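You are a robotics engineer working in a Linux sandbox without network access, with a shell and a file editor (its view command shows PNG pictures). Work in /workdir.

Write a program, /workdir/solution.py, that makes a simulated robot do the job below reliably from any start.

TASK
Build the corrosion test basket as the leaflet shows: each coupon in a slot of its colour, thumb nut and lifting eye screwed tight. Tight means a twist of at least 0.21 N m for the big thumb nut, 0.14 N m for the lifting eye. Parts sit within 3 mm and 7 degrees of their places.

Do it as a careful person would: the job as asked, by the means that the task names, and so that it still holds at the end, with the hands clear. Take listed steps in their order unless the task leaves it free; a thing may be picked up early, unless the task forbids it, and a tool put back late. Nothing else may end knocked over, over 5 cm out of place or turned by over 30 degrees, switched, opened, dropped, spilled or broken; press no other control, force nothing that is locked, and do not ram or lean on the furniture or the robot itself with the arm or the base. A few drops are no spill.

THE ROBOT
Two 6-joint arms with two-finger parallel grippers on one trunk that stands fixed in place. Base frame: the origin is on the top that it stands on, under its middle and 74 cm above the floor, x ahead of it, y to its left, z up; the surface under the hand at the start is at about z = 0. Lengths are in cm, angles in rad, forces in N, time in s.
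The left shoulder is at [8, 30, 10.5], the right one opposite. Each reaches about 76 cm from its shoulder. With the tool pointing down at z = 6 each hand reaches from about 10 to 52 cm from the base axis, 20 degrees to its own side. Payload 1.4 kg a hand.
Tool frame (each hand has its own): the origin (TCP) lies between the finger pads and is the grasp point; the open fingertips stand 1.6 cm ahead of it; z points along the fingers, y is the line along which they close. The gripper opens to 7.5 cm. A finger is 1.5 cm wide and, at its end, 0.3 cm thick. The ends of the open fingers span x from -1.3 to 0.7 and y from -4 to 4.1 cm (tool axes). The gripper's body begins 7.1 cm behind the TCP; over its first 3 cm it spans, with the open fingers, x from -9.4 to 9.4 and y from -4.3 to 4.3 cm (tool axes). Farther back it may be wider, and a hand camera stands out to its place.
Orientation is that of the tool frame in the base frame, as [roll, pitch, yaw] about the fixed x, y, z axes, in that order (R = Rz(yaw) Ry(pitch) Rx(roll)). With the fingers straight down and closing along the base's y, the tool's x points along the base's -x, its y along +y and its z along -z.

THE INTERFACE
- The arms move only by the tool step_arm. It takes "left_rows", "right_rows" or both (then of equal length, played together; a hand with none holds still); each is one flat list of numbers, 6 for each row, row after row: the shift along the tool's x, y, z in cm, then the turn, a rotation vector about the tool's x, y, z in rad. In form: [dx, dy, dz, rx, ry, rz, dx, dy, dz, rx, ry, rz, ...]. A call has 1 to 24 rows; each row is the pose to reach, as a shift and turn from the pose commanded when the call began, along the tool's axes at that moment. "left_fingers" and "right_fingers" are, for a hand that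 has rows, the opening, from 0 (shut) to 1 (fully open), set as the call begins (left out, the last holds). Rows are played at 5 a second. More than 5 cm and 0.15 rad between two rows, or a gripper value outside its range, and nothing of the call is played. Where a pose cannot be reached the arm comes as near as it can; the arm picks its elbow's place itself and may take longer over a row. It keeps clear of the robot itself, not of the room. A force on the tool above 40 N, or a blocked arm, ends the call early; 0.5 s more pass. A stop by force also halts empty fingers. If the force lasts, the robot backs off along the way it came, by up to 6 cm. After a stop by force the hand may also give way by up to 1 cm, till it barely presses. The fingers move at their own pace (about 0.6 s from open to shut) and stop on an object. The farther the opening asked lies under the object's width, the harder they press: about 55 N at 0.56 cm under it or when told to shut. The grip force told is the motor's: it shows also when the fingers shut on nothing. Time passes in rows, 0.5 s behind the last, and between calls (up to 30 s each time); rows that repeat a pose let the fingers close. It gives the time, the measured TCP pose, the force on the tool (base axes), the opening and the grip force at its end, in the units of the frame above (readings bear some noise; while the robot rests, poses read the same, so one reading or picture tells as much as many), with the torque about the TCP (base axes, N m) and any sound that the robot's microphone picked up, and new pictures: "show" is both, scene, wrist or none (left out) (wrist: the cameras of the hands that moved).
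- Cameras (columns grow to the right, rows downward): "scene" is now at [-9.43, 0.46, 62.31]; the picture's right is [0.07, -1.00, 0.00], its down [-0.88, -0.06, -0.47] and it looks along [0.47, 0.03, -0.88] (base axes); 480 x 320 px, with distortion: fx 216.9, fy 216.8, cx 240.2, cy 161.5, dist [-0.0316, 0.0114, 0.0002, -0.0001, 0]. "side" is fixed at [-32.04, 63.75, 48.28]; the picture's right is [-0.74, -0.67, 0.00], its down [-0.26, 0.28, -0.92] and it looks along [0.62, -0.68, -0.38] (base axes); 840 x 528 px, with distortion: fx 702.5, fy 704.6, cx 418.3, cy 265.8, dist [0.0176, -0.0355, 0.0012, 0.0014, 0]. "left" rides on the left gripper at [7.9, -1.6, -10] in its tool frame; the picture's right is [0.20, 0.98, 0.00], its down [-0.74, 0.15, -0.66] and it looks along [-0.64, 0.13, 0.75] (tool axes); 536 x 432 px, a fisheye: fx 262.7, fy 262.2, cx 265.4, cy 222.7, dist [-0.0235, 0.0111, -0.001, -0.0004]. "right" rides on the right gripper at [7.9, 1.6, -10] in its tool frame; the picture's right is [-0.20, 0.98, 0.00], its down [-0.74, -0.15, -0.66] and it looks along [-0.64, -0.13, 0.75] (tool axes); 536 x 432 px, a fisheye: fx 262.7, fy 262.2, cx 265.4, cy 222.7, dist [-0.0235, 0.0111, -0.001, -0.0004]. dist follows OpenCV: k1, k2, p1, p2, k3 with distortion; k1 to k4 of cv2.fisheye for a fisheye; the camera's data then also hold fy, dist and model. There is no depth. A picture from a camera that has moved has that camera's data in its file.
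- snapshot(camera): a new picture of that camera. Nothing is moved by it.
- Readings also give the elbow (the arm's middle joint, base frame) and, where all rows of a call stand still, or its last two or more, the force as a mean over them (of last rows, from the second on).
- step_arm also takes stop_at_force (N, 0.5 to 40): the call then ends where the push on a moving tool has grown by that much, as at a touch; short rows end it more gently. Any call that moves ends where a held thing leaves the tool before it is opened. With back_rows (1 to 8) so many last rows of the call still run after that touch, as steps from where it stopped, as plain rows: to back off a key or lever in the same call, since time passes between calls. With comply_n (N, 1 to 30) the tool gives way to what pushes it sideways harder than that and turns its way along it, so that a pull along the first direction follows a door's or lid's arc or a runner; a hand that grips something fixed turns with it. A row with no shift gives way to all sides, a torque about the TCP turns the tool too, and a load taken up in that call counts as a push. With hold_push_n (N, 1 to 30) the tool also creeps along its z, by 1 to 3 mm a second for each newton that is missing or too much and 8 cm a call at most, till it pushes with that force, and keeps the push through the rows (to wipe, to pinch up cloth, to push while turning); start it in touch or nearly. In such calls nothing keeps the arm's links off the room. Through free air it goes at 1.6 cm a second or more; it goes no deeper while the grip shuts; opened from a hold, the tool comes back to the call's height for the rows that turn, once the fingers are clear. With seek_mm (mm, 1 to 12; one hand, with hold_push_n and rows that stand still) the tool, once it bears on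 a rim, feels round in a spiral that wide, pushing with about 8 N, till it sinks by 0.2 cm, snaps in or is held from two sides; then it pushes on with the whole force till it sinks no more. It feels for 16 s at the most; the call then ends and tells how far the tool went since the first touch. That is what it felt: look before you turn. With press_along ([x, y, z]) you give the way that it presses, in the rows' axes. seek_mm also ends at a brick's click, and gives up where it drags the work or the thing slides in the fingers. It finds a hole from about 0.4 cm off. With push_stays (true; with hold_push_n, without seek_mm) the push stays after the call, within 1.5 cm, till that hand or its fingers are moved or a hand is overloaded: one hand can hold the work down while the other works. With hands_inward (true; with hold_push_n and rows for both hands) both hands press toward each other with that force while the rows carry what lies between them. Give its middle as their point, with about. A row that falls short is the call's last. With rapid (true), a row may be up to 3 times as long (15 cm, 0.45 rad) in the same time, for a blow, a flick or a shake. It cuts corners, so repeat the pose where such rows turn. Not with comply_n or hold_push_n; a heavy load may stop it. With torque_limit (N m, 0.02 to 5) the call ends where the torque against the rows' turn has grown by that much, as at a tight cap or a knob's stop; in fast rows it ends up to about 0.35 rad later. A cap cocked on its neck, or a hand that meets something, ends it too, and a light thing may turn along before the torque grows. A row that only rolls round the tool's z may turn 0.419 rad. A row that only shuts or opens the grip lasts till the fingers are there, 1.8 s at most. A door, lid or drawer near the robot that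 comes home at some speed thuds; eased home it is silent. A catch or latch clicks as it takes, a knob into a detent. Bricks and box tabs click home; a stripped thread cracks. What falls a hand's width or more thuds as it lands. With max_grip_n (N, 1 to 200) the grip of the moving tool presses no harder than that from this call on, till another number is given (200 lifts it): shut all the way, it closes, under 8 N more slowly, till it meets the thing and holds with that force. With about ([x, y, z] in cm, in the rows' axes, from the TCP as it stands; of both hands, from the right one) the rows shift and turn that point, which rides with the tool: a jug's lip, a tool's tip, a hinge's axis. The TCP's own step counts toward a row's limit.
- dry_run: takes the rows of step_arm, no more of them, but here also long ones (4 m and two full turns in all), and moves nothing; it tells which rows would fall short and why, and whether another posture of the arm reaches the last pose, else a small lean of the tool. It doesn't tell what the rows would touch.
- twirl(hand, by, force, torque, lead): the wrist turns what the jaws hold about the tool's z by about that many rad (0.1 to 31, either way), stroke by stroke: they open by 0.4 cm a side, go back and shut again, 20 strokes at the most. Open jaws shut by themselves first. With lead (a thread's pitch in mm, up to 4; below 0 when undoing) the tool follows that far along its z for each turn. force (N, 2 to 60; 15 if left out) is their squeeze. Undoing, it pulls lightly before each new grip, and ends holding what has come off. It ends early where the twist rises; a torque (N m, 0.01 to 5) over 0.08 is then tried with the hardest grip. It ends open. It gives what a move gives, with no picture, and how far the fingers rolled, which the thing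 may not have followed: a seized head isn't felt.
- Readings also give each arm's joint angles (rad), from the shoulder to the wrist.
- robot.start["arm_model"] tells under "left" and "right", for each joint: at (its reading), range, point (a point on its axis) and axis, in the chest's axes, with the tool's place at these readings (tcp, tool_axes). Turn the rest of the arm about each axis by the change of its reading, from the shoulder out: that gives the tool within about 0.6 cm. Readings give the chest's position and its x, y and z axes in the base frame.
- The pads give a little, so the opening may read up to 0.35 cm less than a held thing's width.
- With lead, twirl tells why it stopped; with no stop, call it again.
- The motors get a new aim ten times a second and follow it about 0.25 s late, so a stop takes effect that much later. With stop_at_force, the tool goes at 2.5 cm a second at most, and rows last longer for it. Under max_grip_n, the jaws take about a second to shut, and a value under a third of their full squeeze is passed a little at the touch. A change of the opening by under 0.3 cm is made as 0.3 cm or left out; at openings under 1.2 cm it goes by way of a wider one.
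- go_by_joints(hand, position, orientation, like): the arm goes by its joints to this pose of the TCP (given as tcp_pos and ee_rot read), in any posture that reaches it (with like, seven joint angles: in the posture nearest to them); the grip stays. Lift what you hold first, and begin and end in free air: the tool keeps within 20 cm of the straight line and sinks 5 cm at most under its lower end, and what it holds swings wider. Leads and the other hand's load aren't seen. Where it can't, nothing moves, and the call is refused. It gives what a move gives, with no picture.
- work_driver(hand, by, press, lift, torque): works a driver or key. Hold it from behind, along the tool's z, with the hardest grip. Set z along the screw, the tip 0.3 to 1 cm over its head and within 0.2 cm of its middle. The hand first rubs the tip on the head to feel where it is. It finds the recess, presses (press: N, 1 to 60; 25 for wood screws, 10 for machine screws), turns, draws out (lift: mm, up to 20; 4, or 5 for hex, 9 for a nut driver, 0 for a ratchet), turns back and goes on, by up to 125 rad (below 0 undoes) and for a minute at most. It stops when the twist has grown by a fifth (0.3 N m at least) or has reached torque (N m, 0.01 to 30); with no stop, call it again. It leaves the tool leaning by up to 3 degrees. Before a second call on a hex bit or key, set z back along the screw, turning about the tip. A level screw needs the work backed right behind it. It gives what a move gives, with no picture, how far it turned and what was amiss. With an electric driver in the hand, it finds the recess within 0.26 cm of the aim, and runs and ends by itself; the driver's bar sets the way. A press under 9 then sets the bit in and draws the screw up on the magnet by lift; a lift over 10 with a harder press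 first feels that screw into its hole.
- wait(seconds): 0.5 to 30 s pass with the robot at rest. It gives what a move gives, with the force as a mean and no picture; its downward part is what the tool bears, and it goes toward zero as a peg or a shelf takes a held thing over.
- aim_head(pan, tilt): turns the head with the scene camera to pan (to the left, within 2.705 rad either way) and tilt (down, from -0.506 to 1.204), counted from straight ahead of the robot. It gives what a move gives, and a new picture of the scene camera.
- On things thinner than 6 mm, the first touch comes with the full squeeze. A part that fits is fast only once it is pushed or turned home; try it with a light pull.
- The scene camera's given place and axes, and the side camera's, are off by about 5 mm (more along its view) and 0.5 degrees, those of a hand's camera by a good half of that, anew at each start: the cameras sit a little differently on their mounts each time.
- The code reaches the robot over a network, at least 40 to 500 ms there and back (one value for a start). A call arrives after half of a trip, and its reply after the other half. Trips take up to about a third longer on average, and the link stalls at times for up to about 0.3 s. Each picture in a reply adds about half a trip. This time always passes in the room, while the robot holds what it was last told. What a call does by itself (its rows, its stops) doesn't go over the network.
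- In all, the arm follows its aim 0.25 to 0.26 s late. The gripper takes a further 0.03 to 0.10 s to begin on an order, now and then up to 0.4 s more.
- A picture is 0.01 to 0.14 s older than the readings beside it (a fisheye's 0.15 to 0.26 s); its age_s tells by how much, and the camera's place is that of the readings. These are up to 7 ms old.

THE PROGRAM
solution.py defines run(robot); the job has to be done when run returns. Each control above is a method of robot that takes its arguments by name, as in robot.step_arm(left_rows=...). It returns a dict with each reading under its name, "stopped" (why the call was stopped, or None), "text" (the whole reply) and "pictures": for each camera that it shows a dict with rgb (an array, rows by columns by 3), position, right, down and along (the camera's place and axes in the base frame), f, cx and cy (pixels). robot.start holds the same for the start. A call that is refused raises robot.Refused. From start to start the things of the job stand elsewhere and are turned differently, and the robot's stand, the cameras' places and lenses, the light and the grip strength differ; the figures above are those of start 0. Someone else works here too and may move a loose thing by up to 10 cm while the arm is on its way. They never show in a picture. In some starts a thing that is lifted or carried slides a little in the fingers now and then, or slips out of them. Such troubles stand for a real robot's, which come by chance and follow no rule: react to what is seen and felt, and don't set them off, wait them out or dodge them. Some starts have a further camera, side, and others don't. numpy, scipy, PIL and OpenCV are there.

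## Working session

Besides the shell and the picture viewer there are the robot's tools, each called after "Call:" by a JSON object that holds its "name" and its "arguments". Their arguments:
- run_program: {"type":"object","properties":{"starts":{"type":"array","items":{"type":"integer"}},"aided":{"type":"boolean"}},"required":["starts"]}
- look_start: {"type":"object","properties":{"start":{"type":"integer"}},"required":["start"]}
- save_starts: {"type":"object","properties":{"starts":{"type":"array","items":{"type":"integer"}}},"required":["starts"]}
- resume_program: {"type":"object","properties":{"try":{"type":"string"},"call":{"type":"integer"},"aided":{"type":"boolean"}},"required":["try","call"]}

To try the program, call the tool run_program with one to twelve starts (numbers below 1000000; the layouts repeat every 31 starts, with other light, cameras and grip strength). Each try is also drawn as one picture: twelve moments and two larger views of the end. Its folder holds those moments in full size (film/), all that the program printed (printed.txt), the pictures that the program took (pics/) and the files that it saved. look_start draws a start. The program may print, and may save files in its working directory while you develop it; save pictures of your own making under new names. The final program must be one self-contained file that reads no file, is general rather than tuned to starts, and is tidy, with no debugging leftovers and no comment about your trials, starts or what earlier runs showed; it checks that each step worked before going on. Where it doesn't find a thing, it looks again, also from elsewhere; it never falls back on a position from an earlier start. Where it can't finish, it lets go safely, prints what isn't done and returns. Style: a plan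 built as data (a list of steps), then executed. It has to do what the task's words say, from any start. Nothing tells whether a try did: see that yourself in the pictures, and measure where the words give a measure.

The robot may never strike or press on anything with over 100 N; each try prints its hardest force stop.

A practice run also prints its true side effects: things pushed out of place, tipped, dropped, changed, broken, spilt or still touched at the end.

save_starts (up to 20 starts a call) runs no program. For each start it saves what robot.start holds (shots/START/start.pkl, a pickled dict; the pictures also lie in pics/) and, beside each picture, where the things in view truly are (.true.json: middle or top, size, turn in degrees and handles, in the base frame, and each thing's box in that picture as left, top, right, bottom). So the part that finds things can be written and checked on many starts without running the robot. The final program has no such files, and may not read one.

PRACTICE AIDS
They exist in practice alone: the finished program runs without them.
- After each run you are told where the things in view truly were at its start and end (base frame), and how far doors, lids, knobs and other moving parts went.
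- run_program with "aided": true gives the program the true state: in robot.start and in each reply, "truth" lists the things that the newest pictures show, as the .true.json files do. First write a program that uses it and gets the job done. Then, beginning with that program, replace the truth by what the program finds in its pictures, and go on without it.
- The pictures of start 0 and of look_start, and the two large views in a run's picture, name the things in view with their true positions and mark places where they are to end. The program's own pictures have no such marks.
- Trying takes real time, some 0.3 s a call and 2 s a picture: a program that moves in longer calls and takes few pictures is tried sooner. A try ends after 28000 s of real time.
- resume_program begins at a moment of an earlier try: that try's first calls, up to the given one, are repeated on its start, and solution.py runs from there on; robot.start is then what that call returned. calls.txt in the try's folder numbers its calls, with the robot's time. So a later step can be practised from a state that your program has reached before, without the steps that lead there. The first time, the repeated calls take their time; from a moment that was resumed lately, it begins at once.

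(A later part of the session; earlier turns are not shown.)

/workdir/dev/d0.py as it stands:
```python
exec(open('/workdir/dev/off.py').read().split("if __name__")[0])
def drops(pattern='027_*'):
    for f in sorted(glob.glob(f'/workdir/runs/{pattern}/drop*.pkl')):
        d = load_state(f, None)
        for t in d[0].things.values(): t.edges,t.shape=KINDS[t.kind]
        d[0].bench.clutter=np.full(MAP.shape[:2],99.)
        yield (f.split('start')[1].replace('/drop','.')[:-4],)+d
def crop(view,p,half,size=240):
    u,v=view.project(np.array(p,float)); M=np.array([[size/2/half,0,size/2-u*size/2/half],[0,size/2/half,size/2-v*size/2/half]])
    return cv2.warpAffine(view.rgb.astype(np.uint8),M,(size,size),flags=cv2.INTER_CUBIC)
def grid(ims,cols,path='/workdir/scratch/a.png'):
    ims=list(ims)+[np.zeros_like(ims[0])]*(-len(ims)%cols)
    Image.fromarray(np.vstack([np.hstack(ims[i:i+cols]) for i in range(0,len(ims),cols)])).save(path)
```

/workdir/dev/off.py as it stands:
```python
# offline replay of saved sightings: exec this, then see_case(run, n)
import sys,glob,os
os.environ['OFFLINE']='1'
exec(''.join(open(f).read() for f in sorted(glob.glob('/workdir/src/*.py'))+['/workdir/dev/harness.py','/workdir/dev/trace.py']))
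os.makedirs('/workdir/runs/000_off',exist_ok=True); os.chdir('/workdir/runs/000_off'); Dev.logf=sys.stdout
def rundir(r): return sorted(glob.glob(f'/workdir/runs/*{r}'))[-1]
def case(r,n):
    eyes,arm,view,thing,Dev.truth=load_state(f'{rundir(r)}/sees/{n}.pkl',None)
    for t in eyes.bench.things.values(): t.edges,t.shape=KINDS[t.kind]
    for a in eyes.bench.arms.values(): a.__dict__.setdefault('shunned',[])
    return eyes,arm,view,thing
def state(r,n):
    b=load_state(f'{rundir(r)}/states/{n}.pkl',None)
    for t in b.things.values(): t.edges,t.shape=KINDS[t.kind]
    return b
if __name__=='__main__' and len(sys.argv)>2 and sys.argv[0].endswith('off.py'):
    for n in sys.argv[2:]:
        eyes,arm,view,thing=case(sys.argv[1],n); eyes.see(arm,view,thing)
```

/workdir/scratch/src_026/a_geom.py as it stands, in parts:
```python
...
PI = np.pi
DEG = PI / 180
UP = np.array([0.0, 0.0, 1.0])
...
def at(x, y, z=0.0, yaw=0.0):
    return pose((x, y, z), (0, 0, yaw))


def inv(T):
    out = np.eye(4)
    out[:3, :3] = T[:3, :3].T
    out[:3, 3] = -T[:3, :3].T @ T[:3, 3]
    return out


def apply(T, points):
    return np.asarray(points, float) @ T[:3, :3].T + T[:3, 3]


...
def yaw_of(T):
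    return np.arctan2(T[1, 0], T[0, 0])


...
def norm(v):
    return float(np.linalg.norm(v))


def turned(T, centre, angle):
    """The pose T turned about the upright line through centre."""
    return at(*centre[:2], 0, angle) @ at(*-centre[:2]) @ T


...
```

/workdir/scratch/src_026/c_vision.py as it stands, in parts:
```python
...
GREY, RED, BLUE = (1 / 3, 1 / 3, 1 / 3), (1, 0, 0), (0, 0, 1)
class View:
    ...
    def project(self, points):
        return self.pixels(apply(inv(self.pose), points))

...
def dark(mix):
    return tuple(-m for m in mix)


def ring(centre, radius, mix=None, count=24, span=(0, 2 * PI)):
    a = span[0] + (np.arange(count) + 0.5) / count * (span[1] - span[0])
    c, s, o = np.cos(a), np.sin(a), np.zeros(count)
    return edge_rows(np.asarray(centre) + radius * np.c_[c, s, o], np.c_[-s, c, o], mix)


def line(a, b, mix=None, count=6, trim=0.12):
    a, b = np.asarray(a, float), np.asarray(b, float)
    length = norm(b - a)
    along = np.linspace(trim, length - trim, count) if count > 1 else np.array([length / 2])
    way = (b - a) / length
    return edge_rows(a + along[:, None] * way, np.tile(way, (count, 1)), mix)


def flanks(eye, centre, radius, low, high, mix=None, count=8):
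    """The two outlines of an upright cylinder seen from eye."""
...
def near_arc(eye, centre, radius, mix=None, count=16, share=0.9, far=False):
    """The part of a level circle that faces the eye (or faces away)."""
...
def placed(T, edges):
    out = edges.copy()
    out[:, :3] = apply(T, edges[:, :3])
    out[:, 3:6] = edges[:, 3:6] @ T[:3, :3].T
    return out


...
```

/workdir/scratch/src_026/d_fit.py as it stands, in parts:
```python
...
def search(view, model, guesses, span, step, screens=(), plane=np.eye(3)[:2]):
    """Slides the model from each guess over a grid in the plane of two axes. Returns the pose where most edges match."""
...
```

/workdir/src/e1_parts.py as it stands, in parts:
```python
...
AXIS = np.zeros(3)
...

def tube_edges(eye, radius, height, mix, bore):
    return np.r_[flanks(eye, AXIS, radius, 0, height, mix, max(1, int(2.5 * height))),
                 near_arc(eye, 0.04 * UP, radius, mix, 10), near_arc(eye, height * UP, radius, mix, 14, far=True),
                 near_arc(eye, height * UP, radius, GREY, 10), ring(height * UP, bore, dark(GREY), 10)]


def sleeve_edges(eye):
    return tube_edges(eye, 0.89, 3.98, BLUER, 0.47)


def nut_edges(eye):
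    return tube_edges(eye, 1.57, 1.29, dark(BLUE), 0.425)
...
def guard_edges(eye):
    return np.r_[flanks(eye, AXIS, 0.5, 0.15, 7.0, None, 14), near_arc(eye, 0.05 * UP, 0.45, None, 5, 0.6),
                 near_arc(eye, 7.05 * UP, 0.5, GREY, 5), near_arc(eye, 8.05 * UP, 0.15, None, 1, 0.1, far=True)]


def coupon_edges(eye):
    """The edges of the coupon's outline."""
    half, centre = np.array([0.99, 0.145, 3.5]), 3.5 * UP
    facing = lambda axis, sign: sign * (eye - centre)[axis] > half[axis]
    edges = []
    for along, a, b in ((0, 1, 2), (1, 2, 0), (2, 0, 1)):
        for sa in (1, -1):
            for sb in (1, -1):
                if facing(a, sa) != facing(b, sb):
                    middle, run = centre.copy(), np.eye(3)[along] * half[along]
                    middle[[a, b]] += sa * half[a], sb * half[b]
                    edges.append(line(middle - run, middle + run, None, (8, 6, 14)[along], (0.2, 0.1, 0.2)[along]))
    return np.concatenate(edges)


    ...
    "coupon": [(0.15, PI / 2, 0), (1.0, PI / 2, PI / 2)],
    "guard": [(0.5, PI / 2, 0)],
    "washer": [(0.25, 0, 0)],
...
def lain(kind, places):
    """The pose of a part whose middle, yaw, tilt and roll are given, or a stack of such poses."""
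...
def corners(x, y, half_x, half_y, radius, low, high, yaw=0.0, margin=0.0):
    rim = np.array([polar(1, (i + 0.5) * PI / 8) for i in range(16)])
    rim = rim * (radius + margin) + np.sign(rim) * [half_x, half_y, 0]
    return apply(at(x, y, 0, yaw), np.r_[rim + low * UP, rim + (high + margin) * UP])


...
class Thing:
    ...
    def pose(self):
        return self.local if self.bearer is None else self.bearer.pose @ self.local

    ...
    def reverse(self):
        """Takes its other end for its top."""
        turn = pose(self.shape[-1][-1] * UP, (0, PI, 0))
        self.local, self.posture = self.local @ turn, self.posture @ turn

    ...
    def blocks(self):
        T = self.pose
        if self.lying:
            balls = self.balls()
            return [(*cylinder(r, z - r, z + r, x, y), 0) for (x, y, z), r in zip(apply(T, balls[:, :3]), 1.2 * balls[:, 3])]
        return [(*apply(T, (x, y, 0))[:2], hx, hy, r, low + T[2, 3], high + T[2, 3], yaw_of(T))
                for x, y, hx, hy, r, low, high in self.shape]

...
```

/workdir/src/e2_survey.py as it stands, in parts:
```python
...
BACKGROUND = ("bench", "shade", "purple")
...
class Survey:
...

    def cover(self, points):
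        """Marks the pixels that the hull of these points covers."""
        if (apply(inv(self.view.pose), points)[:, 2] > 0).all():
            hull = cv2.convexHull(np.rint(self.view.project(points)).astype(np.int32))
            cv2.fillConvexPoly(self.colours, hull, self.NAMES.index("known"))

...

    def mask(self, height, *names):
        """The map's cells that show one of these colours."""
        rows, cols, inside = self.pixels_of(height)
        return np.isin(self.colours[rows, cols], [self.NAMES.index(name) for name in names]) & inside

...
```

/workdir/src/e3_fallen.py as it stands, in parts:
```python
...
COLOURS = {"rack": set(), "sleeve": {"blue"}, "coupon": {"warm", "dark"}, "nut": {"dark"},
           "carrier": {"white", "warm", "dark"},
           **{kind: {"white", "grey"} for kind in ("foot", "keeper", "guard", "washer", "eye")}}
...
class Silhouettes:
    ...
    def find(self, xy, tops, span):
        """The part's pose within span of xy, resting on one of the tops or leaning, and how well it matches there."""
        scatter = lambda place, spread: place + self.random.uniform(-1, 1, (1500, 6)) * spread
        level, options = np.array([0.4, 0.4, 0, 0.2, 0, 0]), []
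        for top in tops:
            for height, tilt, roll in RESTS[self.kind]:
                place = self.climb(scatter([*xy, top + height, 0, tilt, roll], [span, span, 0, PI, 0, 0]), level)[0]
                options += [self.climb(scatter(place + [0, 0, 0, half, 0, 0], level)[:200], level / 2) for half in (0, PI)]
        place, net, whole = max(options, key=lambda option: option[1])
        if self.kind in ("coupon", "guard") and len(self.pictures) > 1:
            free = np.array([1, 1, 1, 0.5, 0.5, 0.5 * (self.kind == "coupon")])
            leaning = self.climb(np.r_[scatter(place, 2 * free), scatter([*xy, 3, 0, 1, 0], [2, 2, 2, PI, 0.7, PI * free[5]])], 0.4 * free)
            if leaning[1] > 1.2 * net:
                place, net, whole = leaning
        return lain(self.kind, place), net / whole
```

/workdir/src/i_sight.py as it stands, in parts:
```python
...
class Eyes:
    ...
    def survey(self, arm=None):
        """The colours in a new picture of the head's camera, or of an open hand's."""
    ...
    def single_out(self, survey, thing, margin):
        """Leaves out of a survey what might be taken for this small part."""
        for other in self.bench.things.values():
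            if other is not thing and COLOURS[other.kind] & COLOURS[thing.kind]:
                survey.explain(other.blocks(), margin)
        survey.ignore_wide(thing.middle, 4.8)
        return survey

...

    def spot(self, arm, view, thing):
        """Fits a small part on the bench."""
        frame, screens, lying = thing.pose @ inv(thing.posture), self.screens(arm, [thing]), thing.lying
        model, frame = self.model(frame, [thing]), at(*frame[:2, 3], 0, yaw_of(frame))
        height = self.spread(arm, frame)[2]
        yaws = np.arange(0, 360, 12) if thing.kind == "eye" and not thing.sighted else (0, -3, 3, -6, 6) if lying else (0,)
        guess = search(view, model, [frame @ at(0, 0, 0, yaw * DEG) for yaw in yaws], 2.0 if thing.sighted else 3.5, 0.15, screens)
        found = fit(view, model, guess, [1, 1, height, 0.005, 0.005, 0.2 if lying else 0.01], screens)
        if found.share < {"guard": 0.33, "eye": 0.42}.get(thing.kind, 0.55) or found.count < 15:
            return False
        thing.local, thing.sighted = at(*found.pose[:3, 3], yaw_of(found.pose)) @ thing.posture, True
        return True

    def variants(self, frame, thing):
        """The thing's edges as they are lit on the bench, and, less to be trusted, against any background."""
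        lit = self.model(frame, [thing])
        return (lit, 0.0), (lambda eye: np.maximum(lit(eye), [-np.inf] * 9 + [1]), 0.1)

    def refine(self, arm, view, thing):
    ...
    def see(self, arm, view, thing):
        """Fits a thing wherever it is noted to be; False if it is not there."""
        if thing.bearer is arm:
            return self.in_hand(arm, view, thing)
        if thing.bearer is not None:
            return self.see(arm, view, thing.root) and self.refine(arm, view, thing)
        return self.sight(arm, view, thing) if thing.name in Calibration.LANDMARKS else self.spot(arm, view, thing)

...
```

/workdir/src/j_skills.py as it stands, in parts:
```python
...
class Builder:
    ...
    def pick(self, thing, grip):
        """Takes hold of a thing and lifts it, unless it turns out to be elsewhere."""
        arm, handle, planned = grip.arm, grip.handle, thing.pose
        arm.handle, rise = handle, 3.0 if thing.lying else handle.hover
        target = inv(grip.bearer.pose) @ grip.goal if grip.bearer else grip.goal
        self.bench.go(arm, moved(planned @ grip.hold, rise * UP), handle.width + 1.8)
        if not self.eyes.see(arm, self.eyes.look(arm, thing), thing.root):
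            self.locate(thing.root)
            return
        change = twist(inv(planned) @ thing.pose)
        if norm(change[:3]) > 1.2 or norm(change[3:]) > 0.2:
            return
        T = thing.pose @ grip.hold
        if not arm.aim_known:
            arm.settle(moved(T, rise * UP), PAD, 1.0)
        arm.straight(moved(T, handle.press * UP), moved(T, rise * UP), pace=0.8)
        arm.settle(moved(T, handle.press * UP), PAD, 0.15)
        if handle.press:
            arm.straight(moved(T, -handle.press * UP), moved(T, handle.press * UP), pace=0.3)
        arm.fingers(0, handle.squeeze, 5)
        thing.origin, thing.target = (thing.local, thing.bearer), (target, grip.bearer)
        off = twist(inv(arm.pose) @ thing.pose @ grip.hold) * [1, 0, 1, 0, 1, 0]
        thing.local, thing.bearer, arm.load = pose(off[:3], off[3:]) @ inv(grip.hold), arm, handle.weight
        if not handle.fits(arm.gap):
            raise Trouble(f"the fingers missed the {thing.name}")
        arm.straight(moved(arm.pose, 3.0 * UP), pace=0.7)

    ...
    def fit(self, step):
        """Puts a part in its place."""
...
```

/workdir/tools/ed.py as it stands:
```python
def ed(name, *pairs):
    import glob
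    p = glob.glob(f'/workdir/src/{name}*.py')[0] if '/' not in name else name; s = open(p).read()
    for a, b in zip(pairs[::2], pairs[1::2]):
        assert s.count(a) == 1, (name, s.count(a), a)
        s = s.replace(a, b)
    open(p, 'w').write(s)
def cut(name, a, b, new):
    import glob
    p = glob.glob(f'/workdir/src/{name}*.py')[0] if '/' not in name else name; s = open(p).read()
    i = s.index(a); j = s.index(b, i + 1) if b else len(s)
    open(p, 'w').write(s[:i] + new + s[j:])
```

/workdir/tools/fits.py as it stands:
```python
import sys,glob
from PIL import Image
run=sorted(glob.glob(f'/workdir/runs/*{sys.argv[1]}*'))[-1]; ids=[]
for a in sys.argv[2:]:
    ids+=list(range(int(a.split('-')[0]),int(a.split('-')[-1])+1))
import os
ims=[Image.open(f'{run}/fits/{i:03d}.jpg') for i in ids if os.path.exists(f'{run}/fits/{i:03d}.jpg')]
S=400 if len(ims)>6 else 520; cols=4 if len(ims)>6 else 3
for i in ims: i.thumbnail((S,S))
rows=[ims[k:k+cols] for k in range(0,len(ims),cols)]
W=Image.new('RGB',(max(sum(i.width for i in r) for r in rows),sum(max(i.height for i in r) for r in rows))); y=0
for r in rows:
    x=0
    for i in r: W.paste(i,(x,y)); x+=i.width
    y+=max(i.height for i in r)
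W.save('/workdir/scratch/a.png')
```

View /workdir/scratch/a.png

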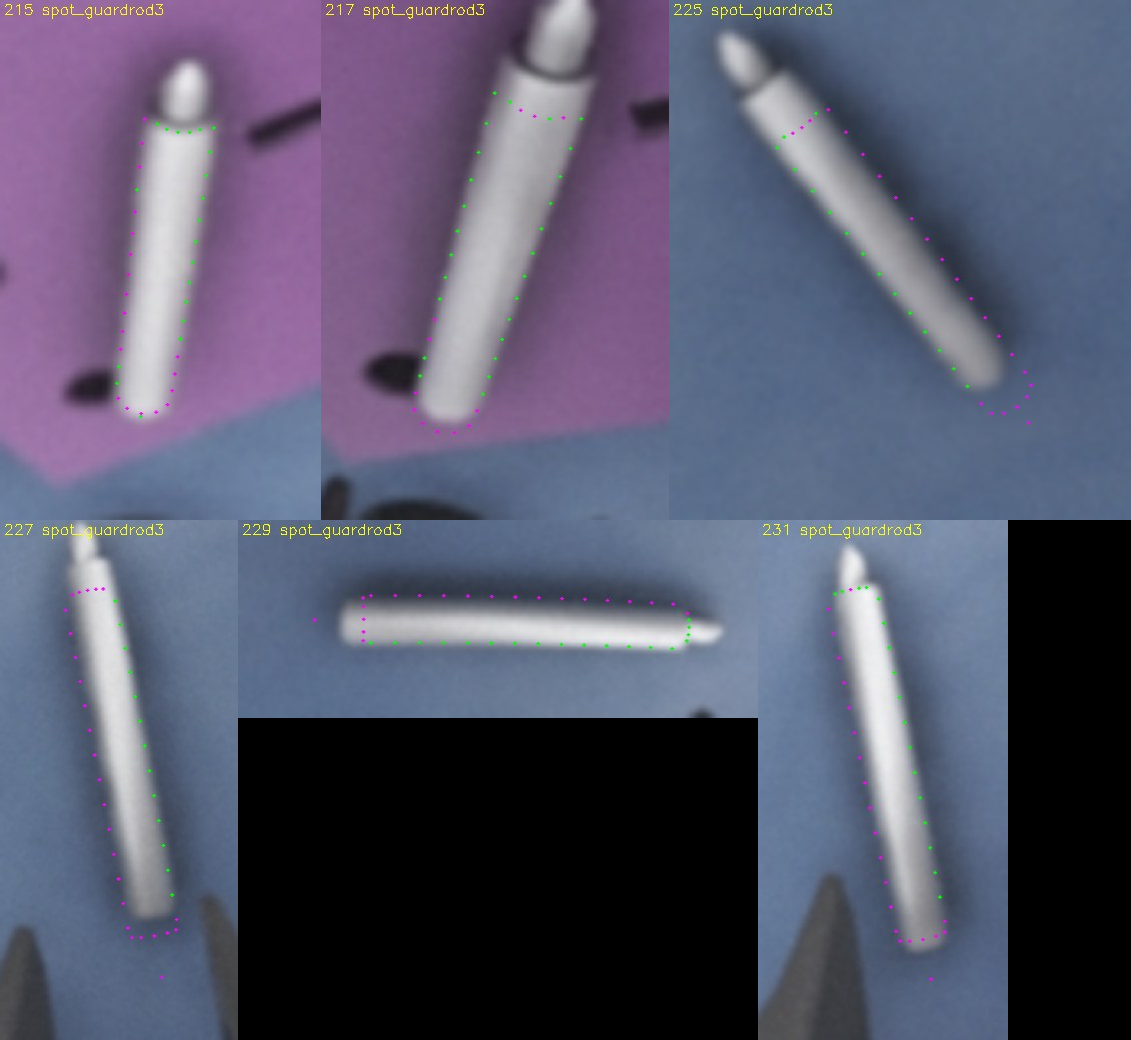

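```bash
cd /workdir && cp -r src scratch/src_028 && PYTHONPATH=tools python3 - <<'E'
from ed import *
cut('e1','def tube_edges','def sleeve_edges','''def tube_edges(eye, radius, height, mix, bore):
    if eye[2] < 0:
        return placed(end_for_end(height), tube_edges(apply(end_for_end(height), eye), radius, height, mix, bore))
    side = np.r_[flanks(eye, AXIS, radius, 0, height, mix, max(1, int(2.5 * height))), near_arc(eye, 0.04 * UP, radius, mix, 10)]
    if eye[2] < height:
        return np.r_[side, near_arc(eye, height * UP, radius, dark(mix), 10)]
    return np.r_[side, near_arc(eye, height * UP, radius, mix, 14, far=True),
                 near_arc(eye, height * UP, radius, GREY, 10), ring(height * UP, bore, dark(GREY), 10)]


''')
ed('a_','''def turned(T, centre, angle):
    """The pose T turned about the upright line through centre."""
    return at(*centre[:2], 0, angle) @ at(*-centre[:2]) @ T
''','''def end_for_end(height):
    """The turn that swaps the ends of something upright."""
    return pose(height * UP, (0, PI, 0))
''')
ed('e1','turn = pose(self.shape[-1][-1] * UP, (0, PI, 0))','turn = end_for_end(self.shape[-1][-1])',
 '"guard": [(0.5, PI / 2, 0)],','"guard": [(0.5, PI / 2, 0), (4.05, 0, 0)],')
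cut('e1','def coupon_edges','def coupon_edges','''def tip_edges(eye):
    """A guard rod's edges with those of its tip, which tell one end from the other."""
    side = np.cross(UP, eye) / norm(eye[:2])
    outline = [radius * side + z * UP for radius, z in ((0.27, 7.15), (0.25, 7.6), (0.08, 8.1), (-0.08, 8.1), (-0.25, 7.6), (-0.27, 7.15))]
    return np.concatenate([guard_edges(eye)] + [line(a, b, GREY, 2, 0.05) for a, b in zip(outline, outline[1:])])


''')
cut('i_','    def spot(','    def variants','''    def spot(self, arm, view, thing):
        """Fits a small part on the bench; a guard rod that lies, both ways round."""
        frame, screens, lying = thing.pose @ inv(thing.posture), self.screens(arm, [thing]), thing.lying
        frame, options = at(*frame[:2, 3], 0, yaw_of(frame)), []
        spread = [1, 1, self.spread(arm, frame)[2], 0.005, 0.005, 0.2 if lying else 0.01]
        yaws = np.arange(0, 360, 12) if thing.kind == "eye" and not thing.sighted else (0, -3, 3, -6, 6) if lying else (0,)
        guesses, two_ways = [frame @ at(0, 0, 0, yaw * DEG) for yaw in yaws], lying and thing.kind == "guard"
        for posture in [thing.posture, thing.posture @ end_for_end(thing.shape[-1][-1])][:1 + two_ways]:
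            model = lambda eye: placed(posture, (tip_edges if two_ways else thing.edges)(apply(inv(posture), eye)))
            guess = search(view, model, guesses, 2.0 if thing.sighted else 3.5, 0.15, screens)
            options.append((fit(view, model, guess, spread, screens), posture))
        found, posture = max(options, key=lambda option: option[0].count)
        if found.share < {"guard": 0.4, "eye": 0.42}.get(thing.kind, 0.55) or found.count < 15:
            return False
        thing.local, thing.posture, thing.sighted = at(*found.pose[:3, 3], yaw_of(found.pose)) @ posture, posture, True
        return True

''')
ed('i_','''            if other is not thing and COLOURS[other.kind] & COLOURS[thing.kind]:
                survey.explain(other.blocks(), margin)
''','''            if other is not thing and COLOURS[other.kind]:
                survey.explain(other.blocks(), margin, COLOURS[thing.kind] - COLOURS[other.kind])
''')
cut('e2','    def cover(','    def mask(','''    def among(self, names):
        return np.isin(np.arange(len(self.NAMES)), [self.NAMES.index(name) for name in names])[self.colours]

    def cover(self, points, but=()):
        """Marks the pixels that the hull of these points covers, but for those of some colours."""
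        if (apply(inv(self.view.pose), points)[:, 2] > 0).all():
            hull = cv2.convexHull(np.rint(self.view.project(points)).astype(np.int32))
            inside = cv2.fillConvexPoly(np.zeros_like(self.colours), hull, 1) > 0
            self.colours[inside & ~self.among(but)] = self.NAMES.index("known")

    def explain(self, blocks, margin=0.7, but=()):
        for row in blocks:
            self.cover(corners(*row, margin), but)

    def ignore_wide(self, point, width):
        """Marks whatever is neither bench nor rack, and would be wider than this at the distance of the point."""
        radius = width / 2 * self.view.focal[0] / norm(point - self.view.pose[:3, 3])
        solid = ~self.among((*BACKGROUND, "known"))
        cores = cv2.distanceTransform(solid.astype(np.uint8), cv2.DIST_L2, 5) > radius
        near = cv2.distanceTransform((~cores).astype(np.uint8), cv2.DIST_L2, 5) < 1.6 * radius
        self.colours[near & solid] = self.NAMES.index("known")

''')
ed('e2','''        return np.isin(self.colours[rows, cols], [self.NAMES.index(name) for name in names]) & inside''','''        return self.among(names)[rows, cols] & inside''')
ed('e3','''            if leaning[1] > 1.2 * net:''','''            lowest = apply(lain(self.kind, leaning[0]), self.points)[:, 2].min()
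            if leaning[1] > 1.2 * net and -0.8 < lowest < max(tops) + 0.8:''')
ed('j_','thing.origin, thing.target = (thing.local, thing.bearer), (target, grip.bearer)','thing.origin, thing.target = (thing.local if thing.bearer else thing.grounded, thing.bearer), (target, grip.bearer)')
E
cat > dev/d2.py <<'E'
exec(open('/workdir/dev/d0.py').read())
for run,n in [a.split(':') for a in sys.argv[1:]]:
    eyes,arm,view,thing=case(run,n); print(run,n); eyes.see(arm,view,thing)
E
python3 dev/d2.py 028_start29:{215,217,225,227,229,231} 028_start3:{28,31,34} 028_start5:43 2>&1 | cut -c1-170
```

```text
028_start29 215
[ 409    0.0]   fit1 spot_guardrod3 share 0.51 n 20 moved [ 0.03 -0.12 -0.12  0.02  0.    0.15]
[ 409    0.0] =see True right guard rod 3 est [ 39.87 -10.02   2.09] yaw 73.4 tilt 90.0 TRUE [41.0, -11.8, 2.3] z0 1.6 yaw -108.0 tilt 90
028_start29 217
[ 415    0.0]   fit2 spot_guardrod3 share 0.71 n 27 moved [ 0.03 -0.04 -0.21  0.    0.   -0.27]
[ 415    0.0] =see True left guard rod 3 est [ 40.23 -10.28   2.01] yaw 73.1 tilt 90.0 TRUE [41.0, -11.8, 2.3] z0 1.6 yaw -108.0 tilt 90
028_start29 225
[ 429    0.0]   fit3 spot_guardrod3 share 0.38 n 15 moved [ 0.12 -0.32 -0.    0.    0.    0.43]
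[ 429    0.0] =see True left guard rod 3 est [11.81  5.84  0.5 ] yaw 60.4 tilt 90.0 TRUE [12.4, 4.7, 0.5] z0 -0.2 yaw -121.0 tilt 90
028_start29 227
[ 435    0.0]   fit4 spot_guardrod3 share 0.33 n 13 moved [-0.09 -0.   -0.    0.   -0.   -0.01]
[ 435    0.0] =see False right guard rod 3 est [11.81  5.84  0.5 ] yaw 60.4 tilt 90.0 TRUE [12.4, 4.7, 0.5] z0 -0.2 yaw -121.0 tilt 90
028_start29 229
[ 437    0.0]   fit5 spot_guardrod3 share 0.46 n 18 moved [-0.15 -0.01 -0.01 -0.   -0.    1.97]
[ 437    0.0] =see True right guard rod 3 est [10.87  7.12  0.49] yaw 59.4 tilt 90.0 TRUE [12.4, 4.7, 0.5] z0 -0.2 yaw -121.0 tilt 90
028_start29 231
[ 440    0.0]   fit6 spot_guardrod3 share 0.44 n 17 moved [-0.07  0.03 -0.    0.   -0.    1.1 ]
[ 440    0.0] =see True right guard rod 3 est [10.62  6.41  0.5 ] yaw 60.5 tilt 90.0 TRUE [12.4, 4.7, 0.5] z0 -0.2 yaw -121.0 tilt 90
028_start3 28
[  80    0.0]   fit7 spot_sleeve share 0.81 n 50 moved [ 0.15 -0.08 -0.29  0.12  0.    1.96]
[  80    0.0] =see True left sleeve est [38.21 -1.54  0.61] yaw 20.6 tilt 90.0 TRUE [39.4, -3.1, 0.9] z0 -0.1 yaw -160.0 tilt 90
028_start3 31
[  82    0.0]   fit8 spot_sleeve share 0.73 n 45 moved [ 0.04 -0.09 -0.24  0.09  0.   -1.65]
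[  82    0.0] =see True left sleeve est [38.14 -1.57  0.66] yaw 20.0 tilt 90.0 TRUE [39.4, -3.1, 0.9] z0 -0.1 yaw -160.0 tilt 90
028_start3 34
[  85    0.0]   fit9 spot_sleeve share 0.76 n 47 moved [-0.03 -0.21 -0.3   0.13 -0.    1.26]
[  85    0.0] =see True left sleeve est [38.1  -1.56  0.6 ] yaw 19.9 tilt 90.0 TRUE [39.4, -3.1, 0.9] z0 -0.1 yaw -160.0 tilt 90
028_start5 43
[  85    0.0]   fit10 spot_sleeve share 0.42 n 21 moved [-0.03 -0.04  0.12 -0.01 -0.   -0.47]
[  85    0.0] =see False right sleeve est [13.84  4.95  4.2 ] yaw 53.6 tilt 90.0 TRUE [15.1, 3.8, 4.3] z0 3.4 yaw -147.0 tilt 90Traceback (most recent call last):
  File "<stdin>", line 22, in <module>
  File "/workdir/tools/ed.py", line 11, in cut
    i = s.index(a); j = s.index(b, i + 1) if b else len(s)
                        ~~~~~~~^^^^^^^^^^
ValueError: substring not found
```

```bash
cd /workdir && PYTHONPATH=tools python3 - <<'E'
from ed import *
ed('e1','def coupon_edges','''def tip_edges(eye):
    """A guard rod's edges with those of its tip, which tell one end from the other."""
    side = np.cross(UP, eye) / norm(eye[:2])
    outline = [radius * side + z * UP for radius, z in ((0.27, 7.15), (0.25, 7.6), (0.08, 8.1), (-0.08, 8.1), (-0.25, 7.6), (-0.27, 7.15))]
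    return np.concatenate([guard_edges(eye)] + [line(a, b, GREY, 2, 0.05) for a, b in zip(outline, outline[1:])])


def coupon_edges''')
cut('i_','    def spot(','    def variants','''    def spot(self, arm, view, thing):
        """Fits a small part on the bench; a guard rod that lies, both ways round."""
        frame, screens, lying = thing.pose @ inv(thing.posture), self.screens(arm, [thing]), thing.lying
        frame, options = at(*frame[:2, 3], 0, yaw_of(frame)), []
        spread = [1, 1, self.spread(arm, frame)[2], 0.005, 0.005, 0.2 if lying else 0.01]
        yaws = np.arange(0, 360, 12) if thing.kind == "eye" and not thing.sighted else (0, -3, 3, -6, 6) if lying else (0,)
        guesses, two_ways = [frame @ at(0, 0, 0, yaw * DEG) for yaw in yaws], lying and thing.kind == "guard"
        for posture in [thing.posture, thing.posture @ end_for_end(thing.shape[-1][-1])][:1 + two_ways]:
            model = lambda eye: placed(posture, (tip_edges if two_ways else thing.edges)(apply(inv(posture), eye)))
            guess = search(view, model, guesses, 2.0 if thing.sighted else 3.5, 0.15, screens)
            options.append((fit(view, model, guess, spread, screens), posture))
        found, posture = max(options, key=lambda option: option[0].count)
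        if found.share < {"guard": 0.4, "eye": 0.42}.get(thing.kind, 0.55) or found.count < 15:
            return False
        thing.local, thing.posture, thing.sighted = at(*found.pose[:3, 3], yaw_of(found.pose)) @ posture, posture, True
        return True

''')
ed('i_','''            if other is not thing and COLOURS[other.kind] & COLOURS[thing.kind]:
                survey.explain(other.blocks(), margin)
''','''            if other is not thing and COLOURS[other.kind]:
                survey.explain(other.blocks(), margin, COLOURS[thing.kind] - COLOURS[other.kind])
''')
cut('e2','    def cover(','    def mask(','''    def among(self, names):
        return np.isin(np.arange(len(self.NAMES)), [self.NAMES.index(name) for name in names])[self.colours]

    def cover(self, points, but=()):
        """Marks the pixels that the hull of these points covers, but for those of some colours."""
        if (apply(inv(self.view.pose), points)[:, 2] > 0).all():
            hull = cv2.convexHull(np.rint(self.view.project(points)).astype(np.int32))
            inside = cv2.fillConvexPoly(np.zeros_like(self.colours), hull, 1) > 0
            self.colours[inside & ~self.among(but)] = self.NAMES.index("known")

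    def explain(self, blocks, margin=0.7, but=()):
        for row in blocks:
            self.cover(corners(*row, margin), but)

    def ignore_wide(self, point, width):
        """Marks whatever is neither bench nor rack, and would be wider than this at the distance of the point."""
        radius = width / 2 * self.view.focal[0] / norm(point - self.view.pose[:3, 3])
        solid = ~self.among((*BACKGROUND, "known"))
        cores = cv2.distanceTransform(solid.astype(np.uint8), cv2.DIST_L2, 5) > radius
        near = cv2.distanceTransform((~cores).astype(np.uint8), cv2.DIST_L2, 5) < 1.6 * radius
        self.colours[near & solid] = self.NAMES.index("known")

''')
ed('e2','''        return np.isin(self.colours[rows, cols], [self.NAMES.index(name) for name in names]) & inside''','''        return self.among(names)[rows, cols] & inside''')
ed('e3','''            if leaning[1] > 1.2 * net:''','''            lowest = apply(lain(self.kind, leaning[0]), self.points)[:, 2].min()
            if leaning[1] > 1.2 * net and -0.8 < lowest < max(tops) + 0.8:''')
ed('j_','thing.origin, thing.target = (thing.local, thing.bearer), (target, grip.bearer)','thing.origin, thing.target = (thing.local if thing.bearer else thing.grounded, thing.bearer), (target, grip.bearer)')
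E
rm -f runs/000_off/fits/*; python3 dev/d2.py 028_start29:{215,217,225,227,229,231} 2>&1 | cut -c1-170; python3 tools/fits.py 000_off 1-12
```

```text
028_start29 215
[ 409    0.0]   fit1 spot_guardrod3 share 0.41 n 20 moved [ 0.07 -0.16  0.   -0.03 -0.    0.29]
[ 409    0.0]   fit2 spot_guardrod3 share 0.59 n 29 moved [-0.03 -0.04 -0.11 -0.05  0.   -0.25]
[ 409    0.0] =see True right guard rod 3 est [ 46.79 -12.09   2.1 ] yaw -107.0 tilt 90.0 TRUE [41.0, -11.8, 2.3] z0 1.6 yaw -108.0 tilt 90
028_start29 217
[ 415    0.0]   fit3 spot_guardrod3 share 0.59 n 29 moved [-0.01 -0.2  -0.12 -0.16 -0.   -0.41]
[ 415    0.0]   fit4 spot_guardrod3 share 0.76 n 37 moved [-0.03  0.03 -0.11 -0.03  0.   -0.42]
[ 415    0.0] =see True left guard rod 3 est [ 46.54 -12.23   2.11] yaw -107.0 tilt 90.0 TRUE [41.0, -11.8, 2.3] z0 1.6 yaw -108.0 tilt 90
028_start29 225
[ 429    0.0]   fit5 spot_guardrod3 share 0.35 n 17 moved [ 0.02  0.02 -0.12  0.08  0.    2.69]
[ 429    0.0]   fit6 spot_guardrod3 share 0.55 n 27 moved [ 0.1   0.24  0.01 -0.03 -0.    1.  ]
[ 429    0.0] =see True left guard rod 3 est [17.34  2.74  0.51] yaw -119.0 tilt 90.0 TRUE [12.4, 4.7, 0.5] z0 -0.2 yaw -121.0 tilt 90
028_start29 227
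[ 435    0.0]   fit7 spot_guardrod3 share 0.27 n 13 moved [-0.09 -0.   -0.    0.   -0.   -0.01]
[ 435    0.0]   fit8 spot_guardrod3 share 0.33 n 16 moved [-0.11 -0.02  0.06  0.01  0.   -0.1 ]
[ 435    0.0] =see False right guard rod 3 est [11.81  5.84  0.5 ] yaw 60.4 tilt 90.0 TRUE [12.4, 4.7, 0.5] z0 -0.2 yaw -121.0 tilt 90
028_start29 229
[ 437    0.0]   fit9 spot_guardrod3 share 0.43 n 21 moved [-0.36  0.2   0.08  0.01 -0.    1.98]
[ 437    0.0]   fit10 spot_guardrod3 share 0.45 n 22 moved [ 0.02  0.11 -0.08 -0.02 -0.    1.73]
[ 437    0.0] =see True right guard rod 3 est [17.38  3.34  0.42] yaw -120.8 tilt 90.0 TRUE [12.4, 4.7, 0.5] z0 -0.2 yaw -121.0 tilt 90
028_start29 231
[ 440    0.0]   fit11 spot_guardrod3 share 0.35 n 17 moved [-0.09 -0.11 -0.05  0.   -0.    1.26]
[ 440    0.0]   fit12 spot_guardrod3 share 0.37 n 18 moved [-0.03  0.    0.18  0.01 -0.   -0.19]
[ 440    0.0] =see False right guard rod 3 est [10.87  7.12  0.49] yaw 59.4 tilt 90.0 TRUE [12.4, 4.7, 0.5] z0 -0.2 yaw -121.0 tilt 90
```

View /workdir/scratch/a.png

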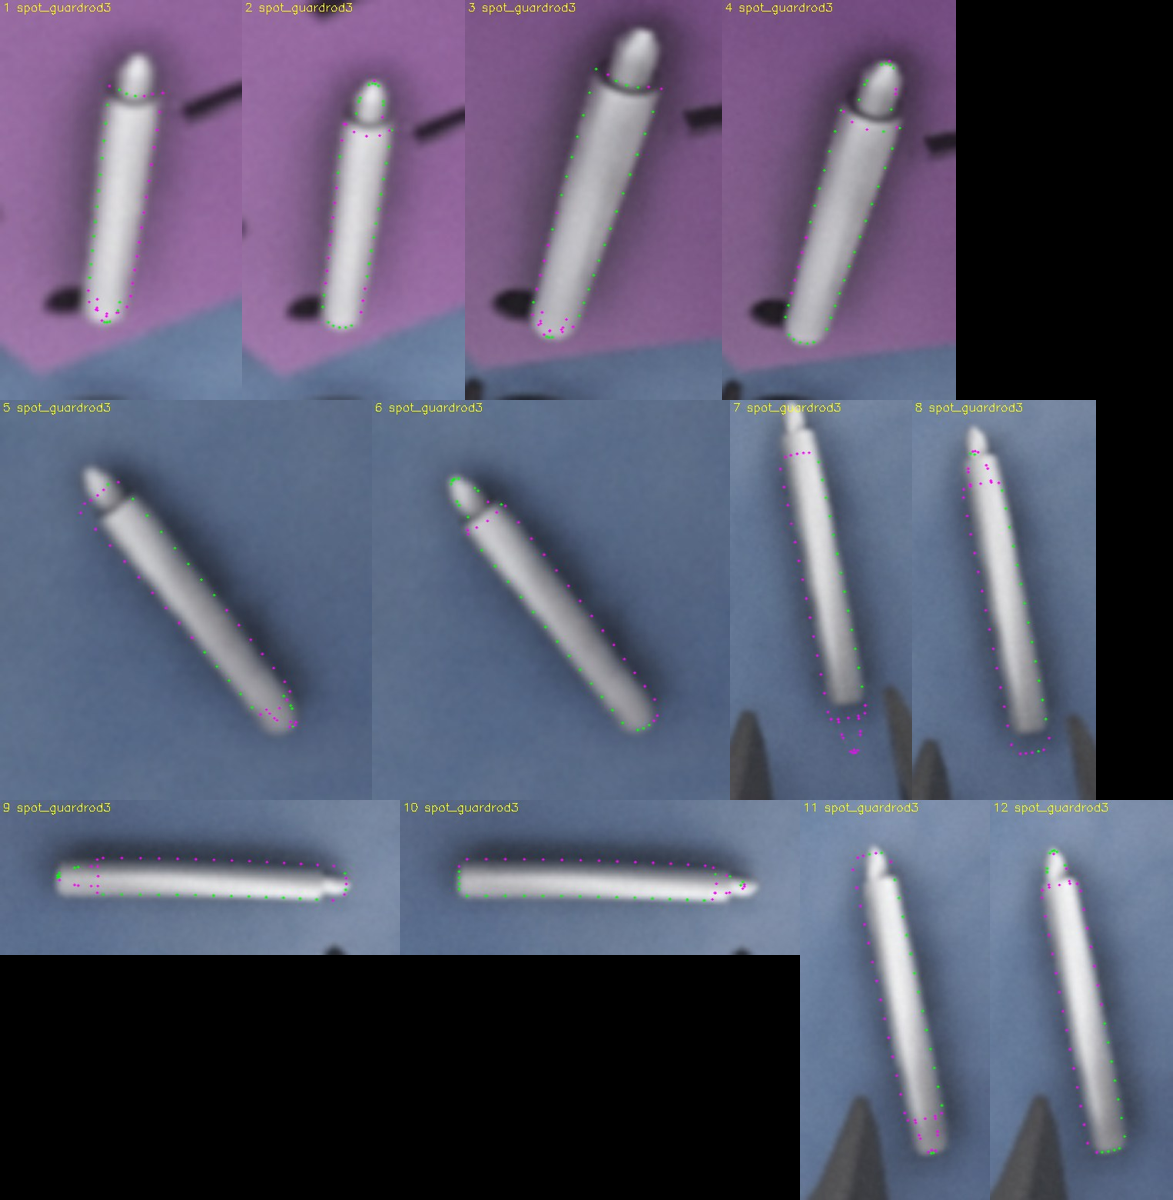

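```bash
cd /workdir && PYTHONPATH=tools python3 - <<'E'
from ed import *
cut('e1','def tip_edges','def coupon_edges','''def lying_guard_edges(eye):
    """The lit part of a guard rod that lies, with the tip that tells one end from the other."""
    side, below = np.cross(UP, eye) / norm(eye[:2]), eye[2] < 0
    tip = [r * side + z * UP for r, z in ((0.25, 7.3), (0.23, 7.75), (0.08, 8.2), (-0.08, 8.2), (-0.23, 7.75), (-0.25, 7.3))]
    return np.concatenate([flanks(eye, AXIS, 0.43, 0.15, 7.0, GREY, 12),
                           near_arc(eye, AXIS, 0.43, dark(GREY) if below else GREY, 6, 0.6, far=below)]
                          + [line(a, b, GREY, 2, 0.05) for a, b in zip(tip, tip[1:])])


''')
ed('i_','(tip_edges if two_ways','(lying_guard_edges if two_ways')
E
rm -f runs/000_off/fits/*; python3 dev/d2.py 028_start29:{215,217,225,227,229,231} 2>&1 | grep -v "^028" | cut -c1-130; python3 tools/fits.py 000_off 2 4 6 8 10 12; python3 dev/d1.py 2>&1 | grep -E "guard" | cut -c1-300
```

```text
[ 409    0.0]   fit1 spot_guardrod3 share 0.68 n 27 moved [-0.01 -0.05  0.06  0.04 -0.   -0.34]
[ 409    0.0]   fit2 spot_guardrod3 share 0.95 n 38 moved [-0.02 -0.11 -0.14  0.21  0.   -0.18]
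[ 409    0.0] =see True right guard rod 3 est [ 46.86 -12.1    2.07] yaw -106.9 tilt 90.0 TRUE [41.0, -11.8, 2.3] z0 1.6 yaw -108.
[ 415    0.0]   fit3 spot_guardrod3 share 0.40 n 16 moved [ 0.01  0.11  0.07 -0.02 -0.   -0.65]
[ 415    0.0]   fit4 spot_guardrod3 share 0.65 n 26 moved [ 0.03 -0.06 -0.13  0.14 -0.   -0.23]
[ 415    0.0] =see True left guard rod 3 est [ 46.65 -12.19   2.09] yaw -106.8 tilt 90.0 TRUE [41.0, -11.8, 2.3] z0 1.6 yaw -108.0
[ 429    0.0]   fit5 spot_guardrod3 share 0.62 n 25 moved [-0.   -0.14 -0.06  0.03 -0.    0.31]
[ 429    0.0]   fit6 spot_guardrod3 share 0.95 n 38 moved [-0.1  -0.1  -0.15  0.1   0.    0.18]
[ 429    0.0] =see True left guard rod 3 est [17.35  2.5   0.35] yaw -119.8 tilt 90.0 TRUE [12.4, 4.7, 0.5] z0 -0.2 yaw -121.0 til
[ 435    0.0]   fit7 spot_guardrod3 share 0.47 n 19 moved [-0.05  0.01  0.   -0.   -0.    0.03]
[ 435    0.0]   fit8 spot_guardrod3 share 0.60 n 24 moved [-0.08  0.35 -0.04 -0.01 -0.   -0.44]
[ 435    0.0] =see True right guard rod 3 est [16.85  2.97  0.46] yaw -120.0 tilt 90.0 TRUE [12.4, 4.7, 0.5] z0 -0.2 yaw -121.0 ti
[ 437    0.0]   fit9 spot_guardrod3 share 0.40 n 16 moved [ 0.08  0.26 -0.05 -0.01  0.    1.89]
[ 437    0.0]   fit10 spot_guardrod3 share 0.60 n 24 moved [-0.23  0.17  0.26  0.05 -0.    1.74]
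[ 437    0.0] =see True right guard rod 3 est [17.2   3.16  0.76] yaw -120.8 tilt 90.0 TRUE [12.4, 4.7, 0.5] z0 -0.2 yaw -121.0 ti
[ 440    0.0]   fit11 spot_guardrod3 share 0.40 n 16 moved [-0.02 -0.02 -0.08  0.01 -0.    1.22]
[ 440    0.0]   fit12 spot_guardrod3 share 0.72 n 29 moved [-0.01 -0.02 -0.09 -0.   -0.    0.61]
[ 440    0.0] =see True right guard rod 3 est [16.97  2.86  0.41] yaw -120.0 tilt 90.0 TRUE [12.4, 4.7, 0.5] z0 -0.2 yaw -121.0 ti
0.1 guard patch dist [0.5] mid [ 49.8 -14.7   0.5] axis [0.58 0.82 0.  ] x [-0.82  0.58  0.  ] m 0.70 true [50.0, -16.2, 0.5] 143.0 t 2.1 | True 0.41 [ 49.83 -14.82   0.46] | True 0.62 [ 49.97 -14.58   0.54] | True 0.53 [ 50.01 -14.42   0.54]
1.1 guard patch dist [0.4, 2.5] 
2.1 guard patch dist [1.5] 
4.1 guard patch dist [4.4] 
6.1 guard patch dist [1.6] 
```

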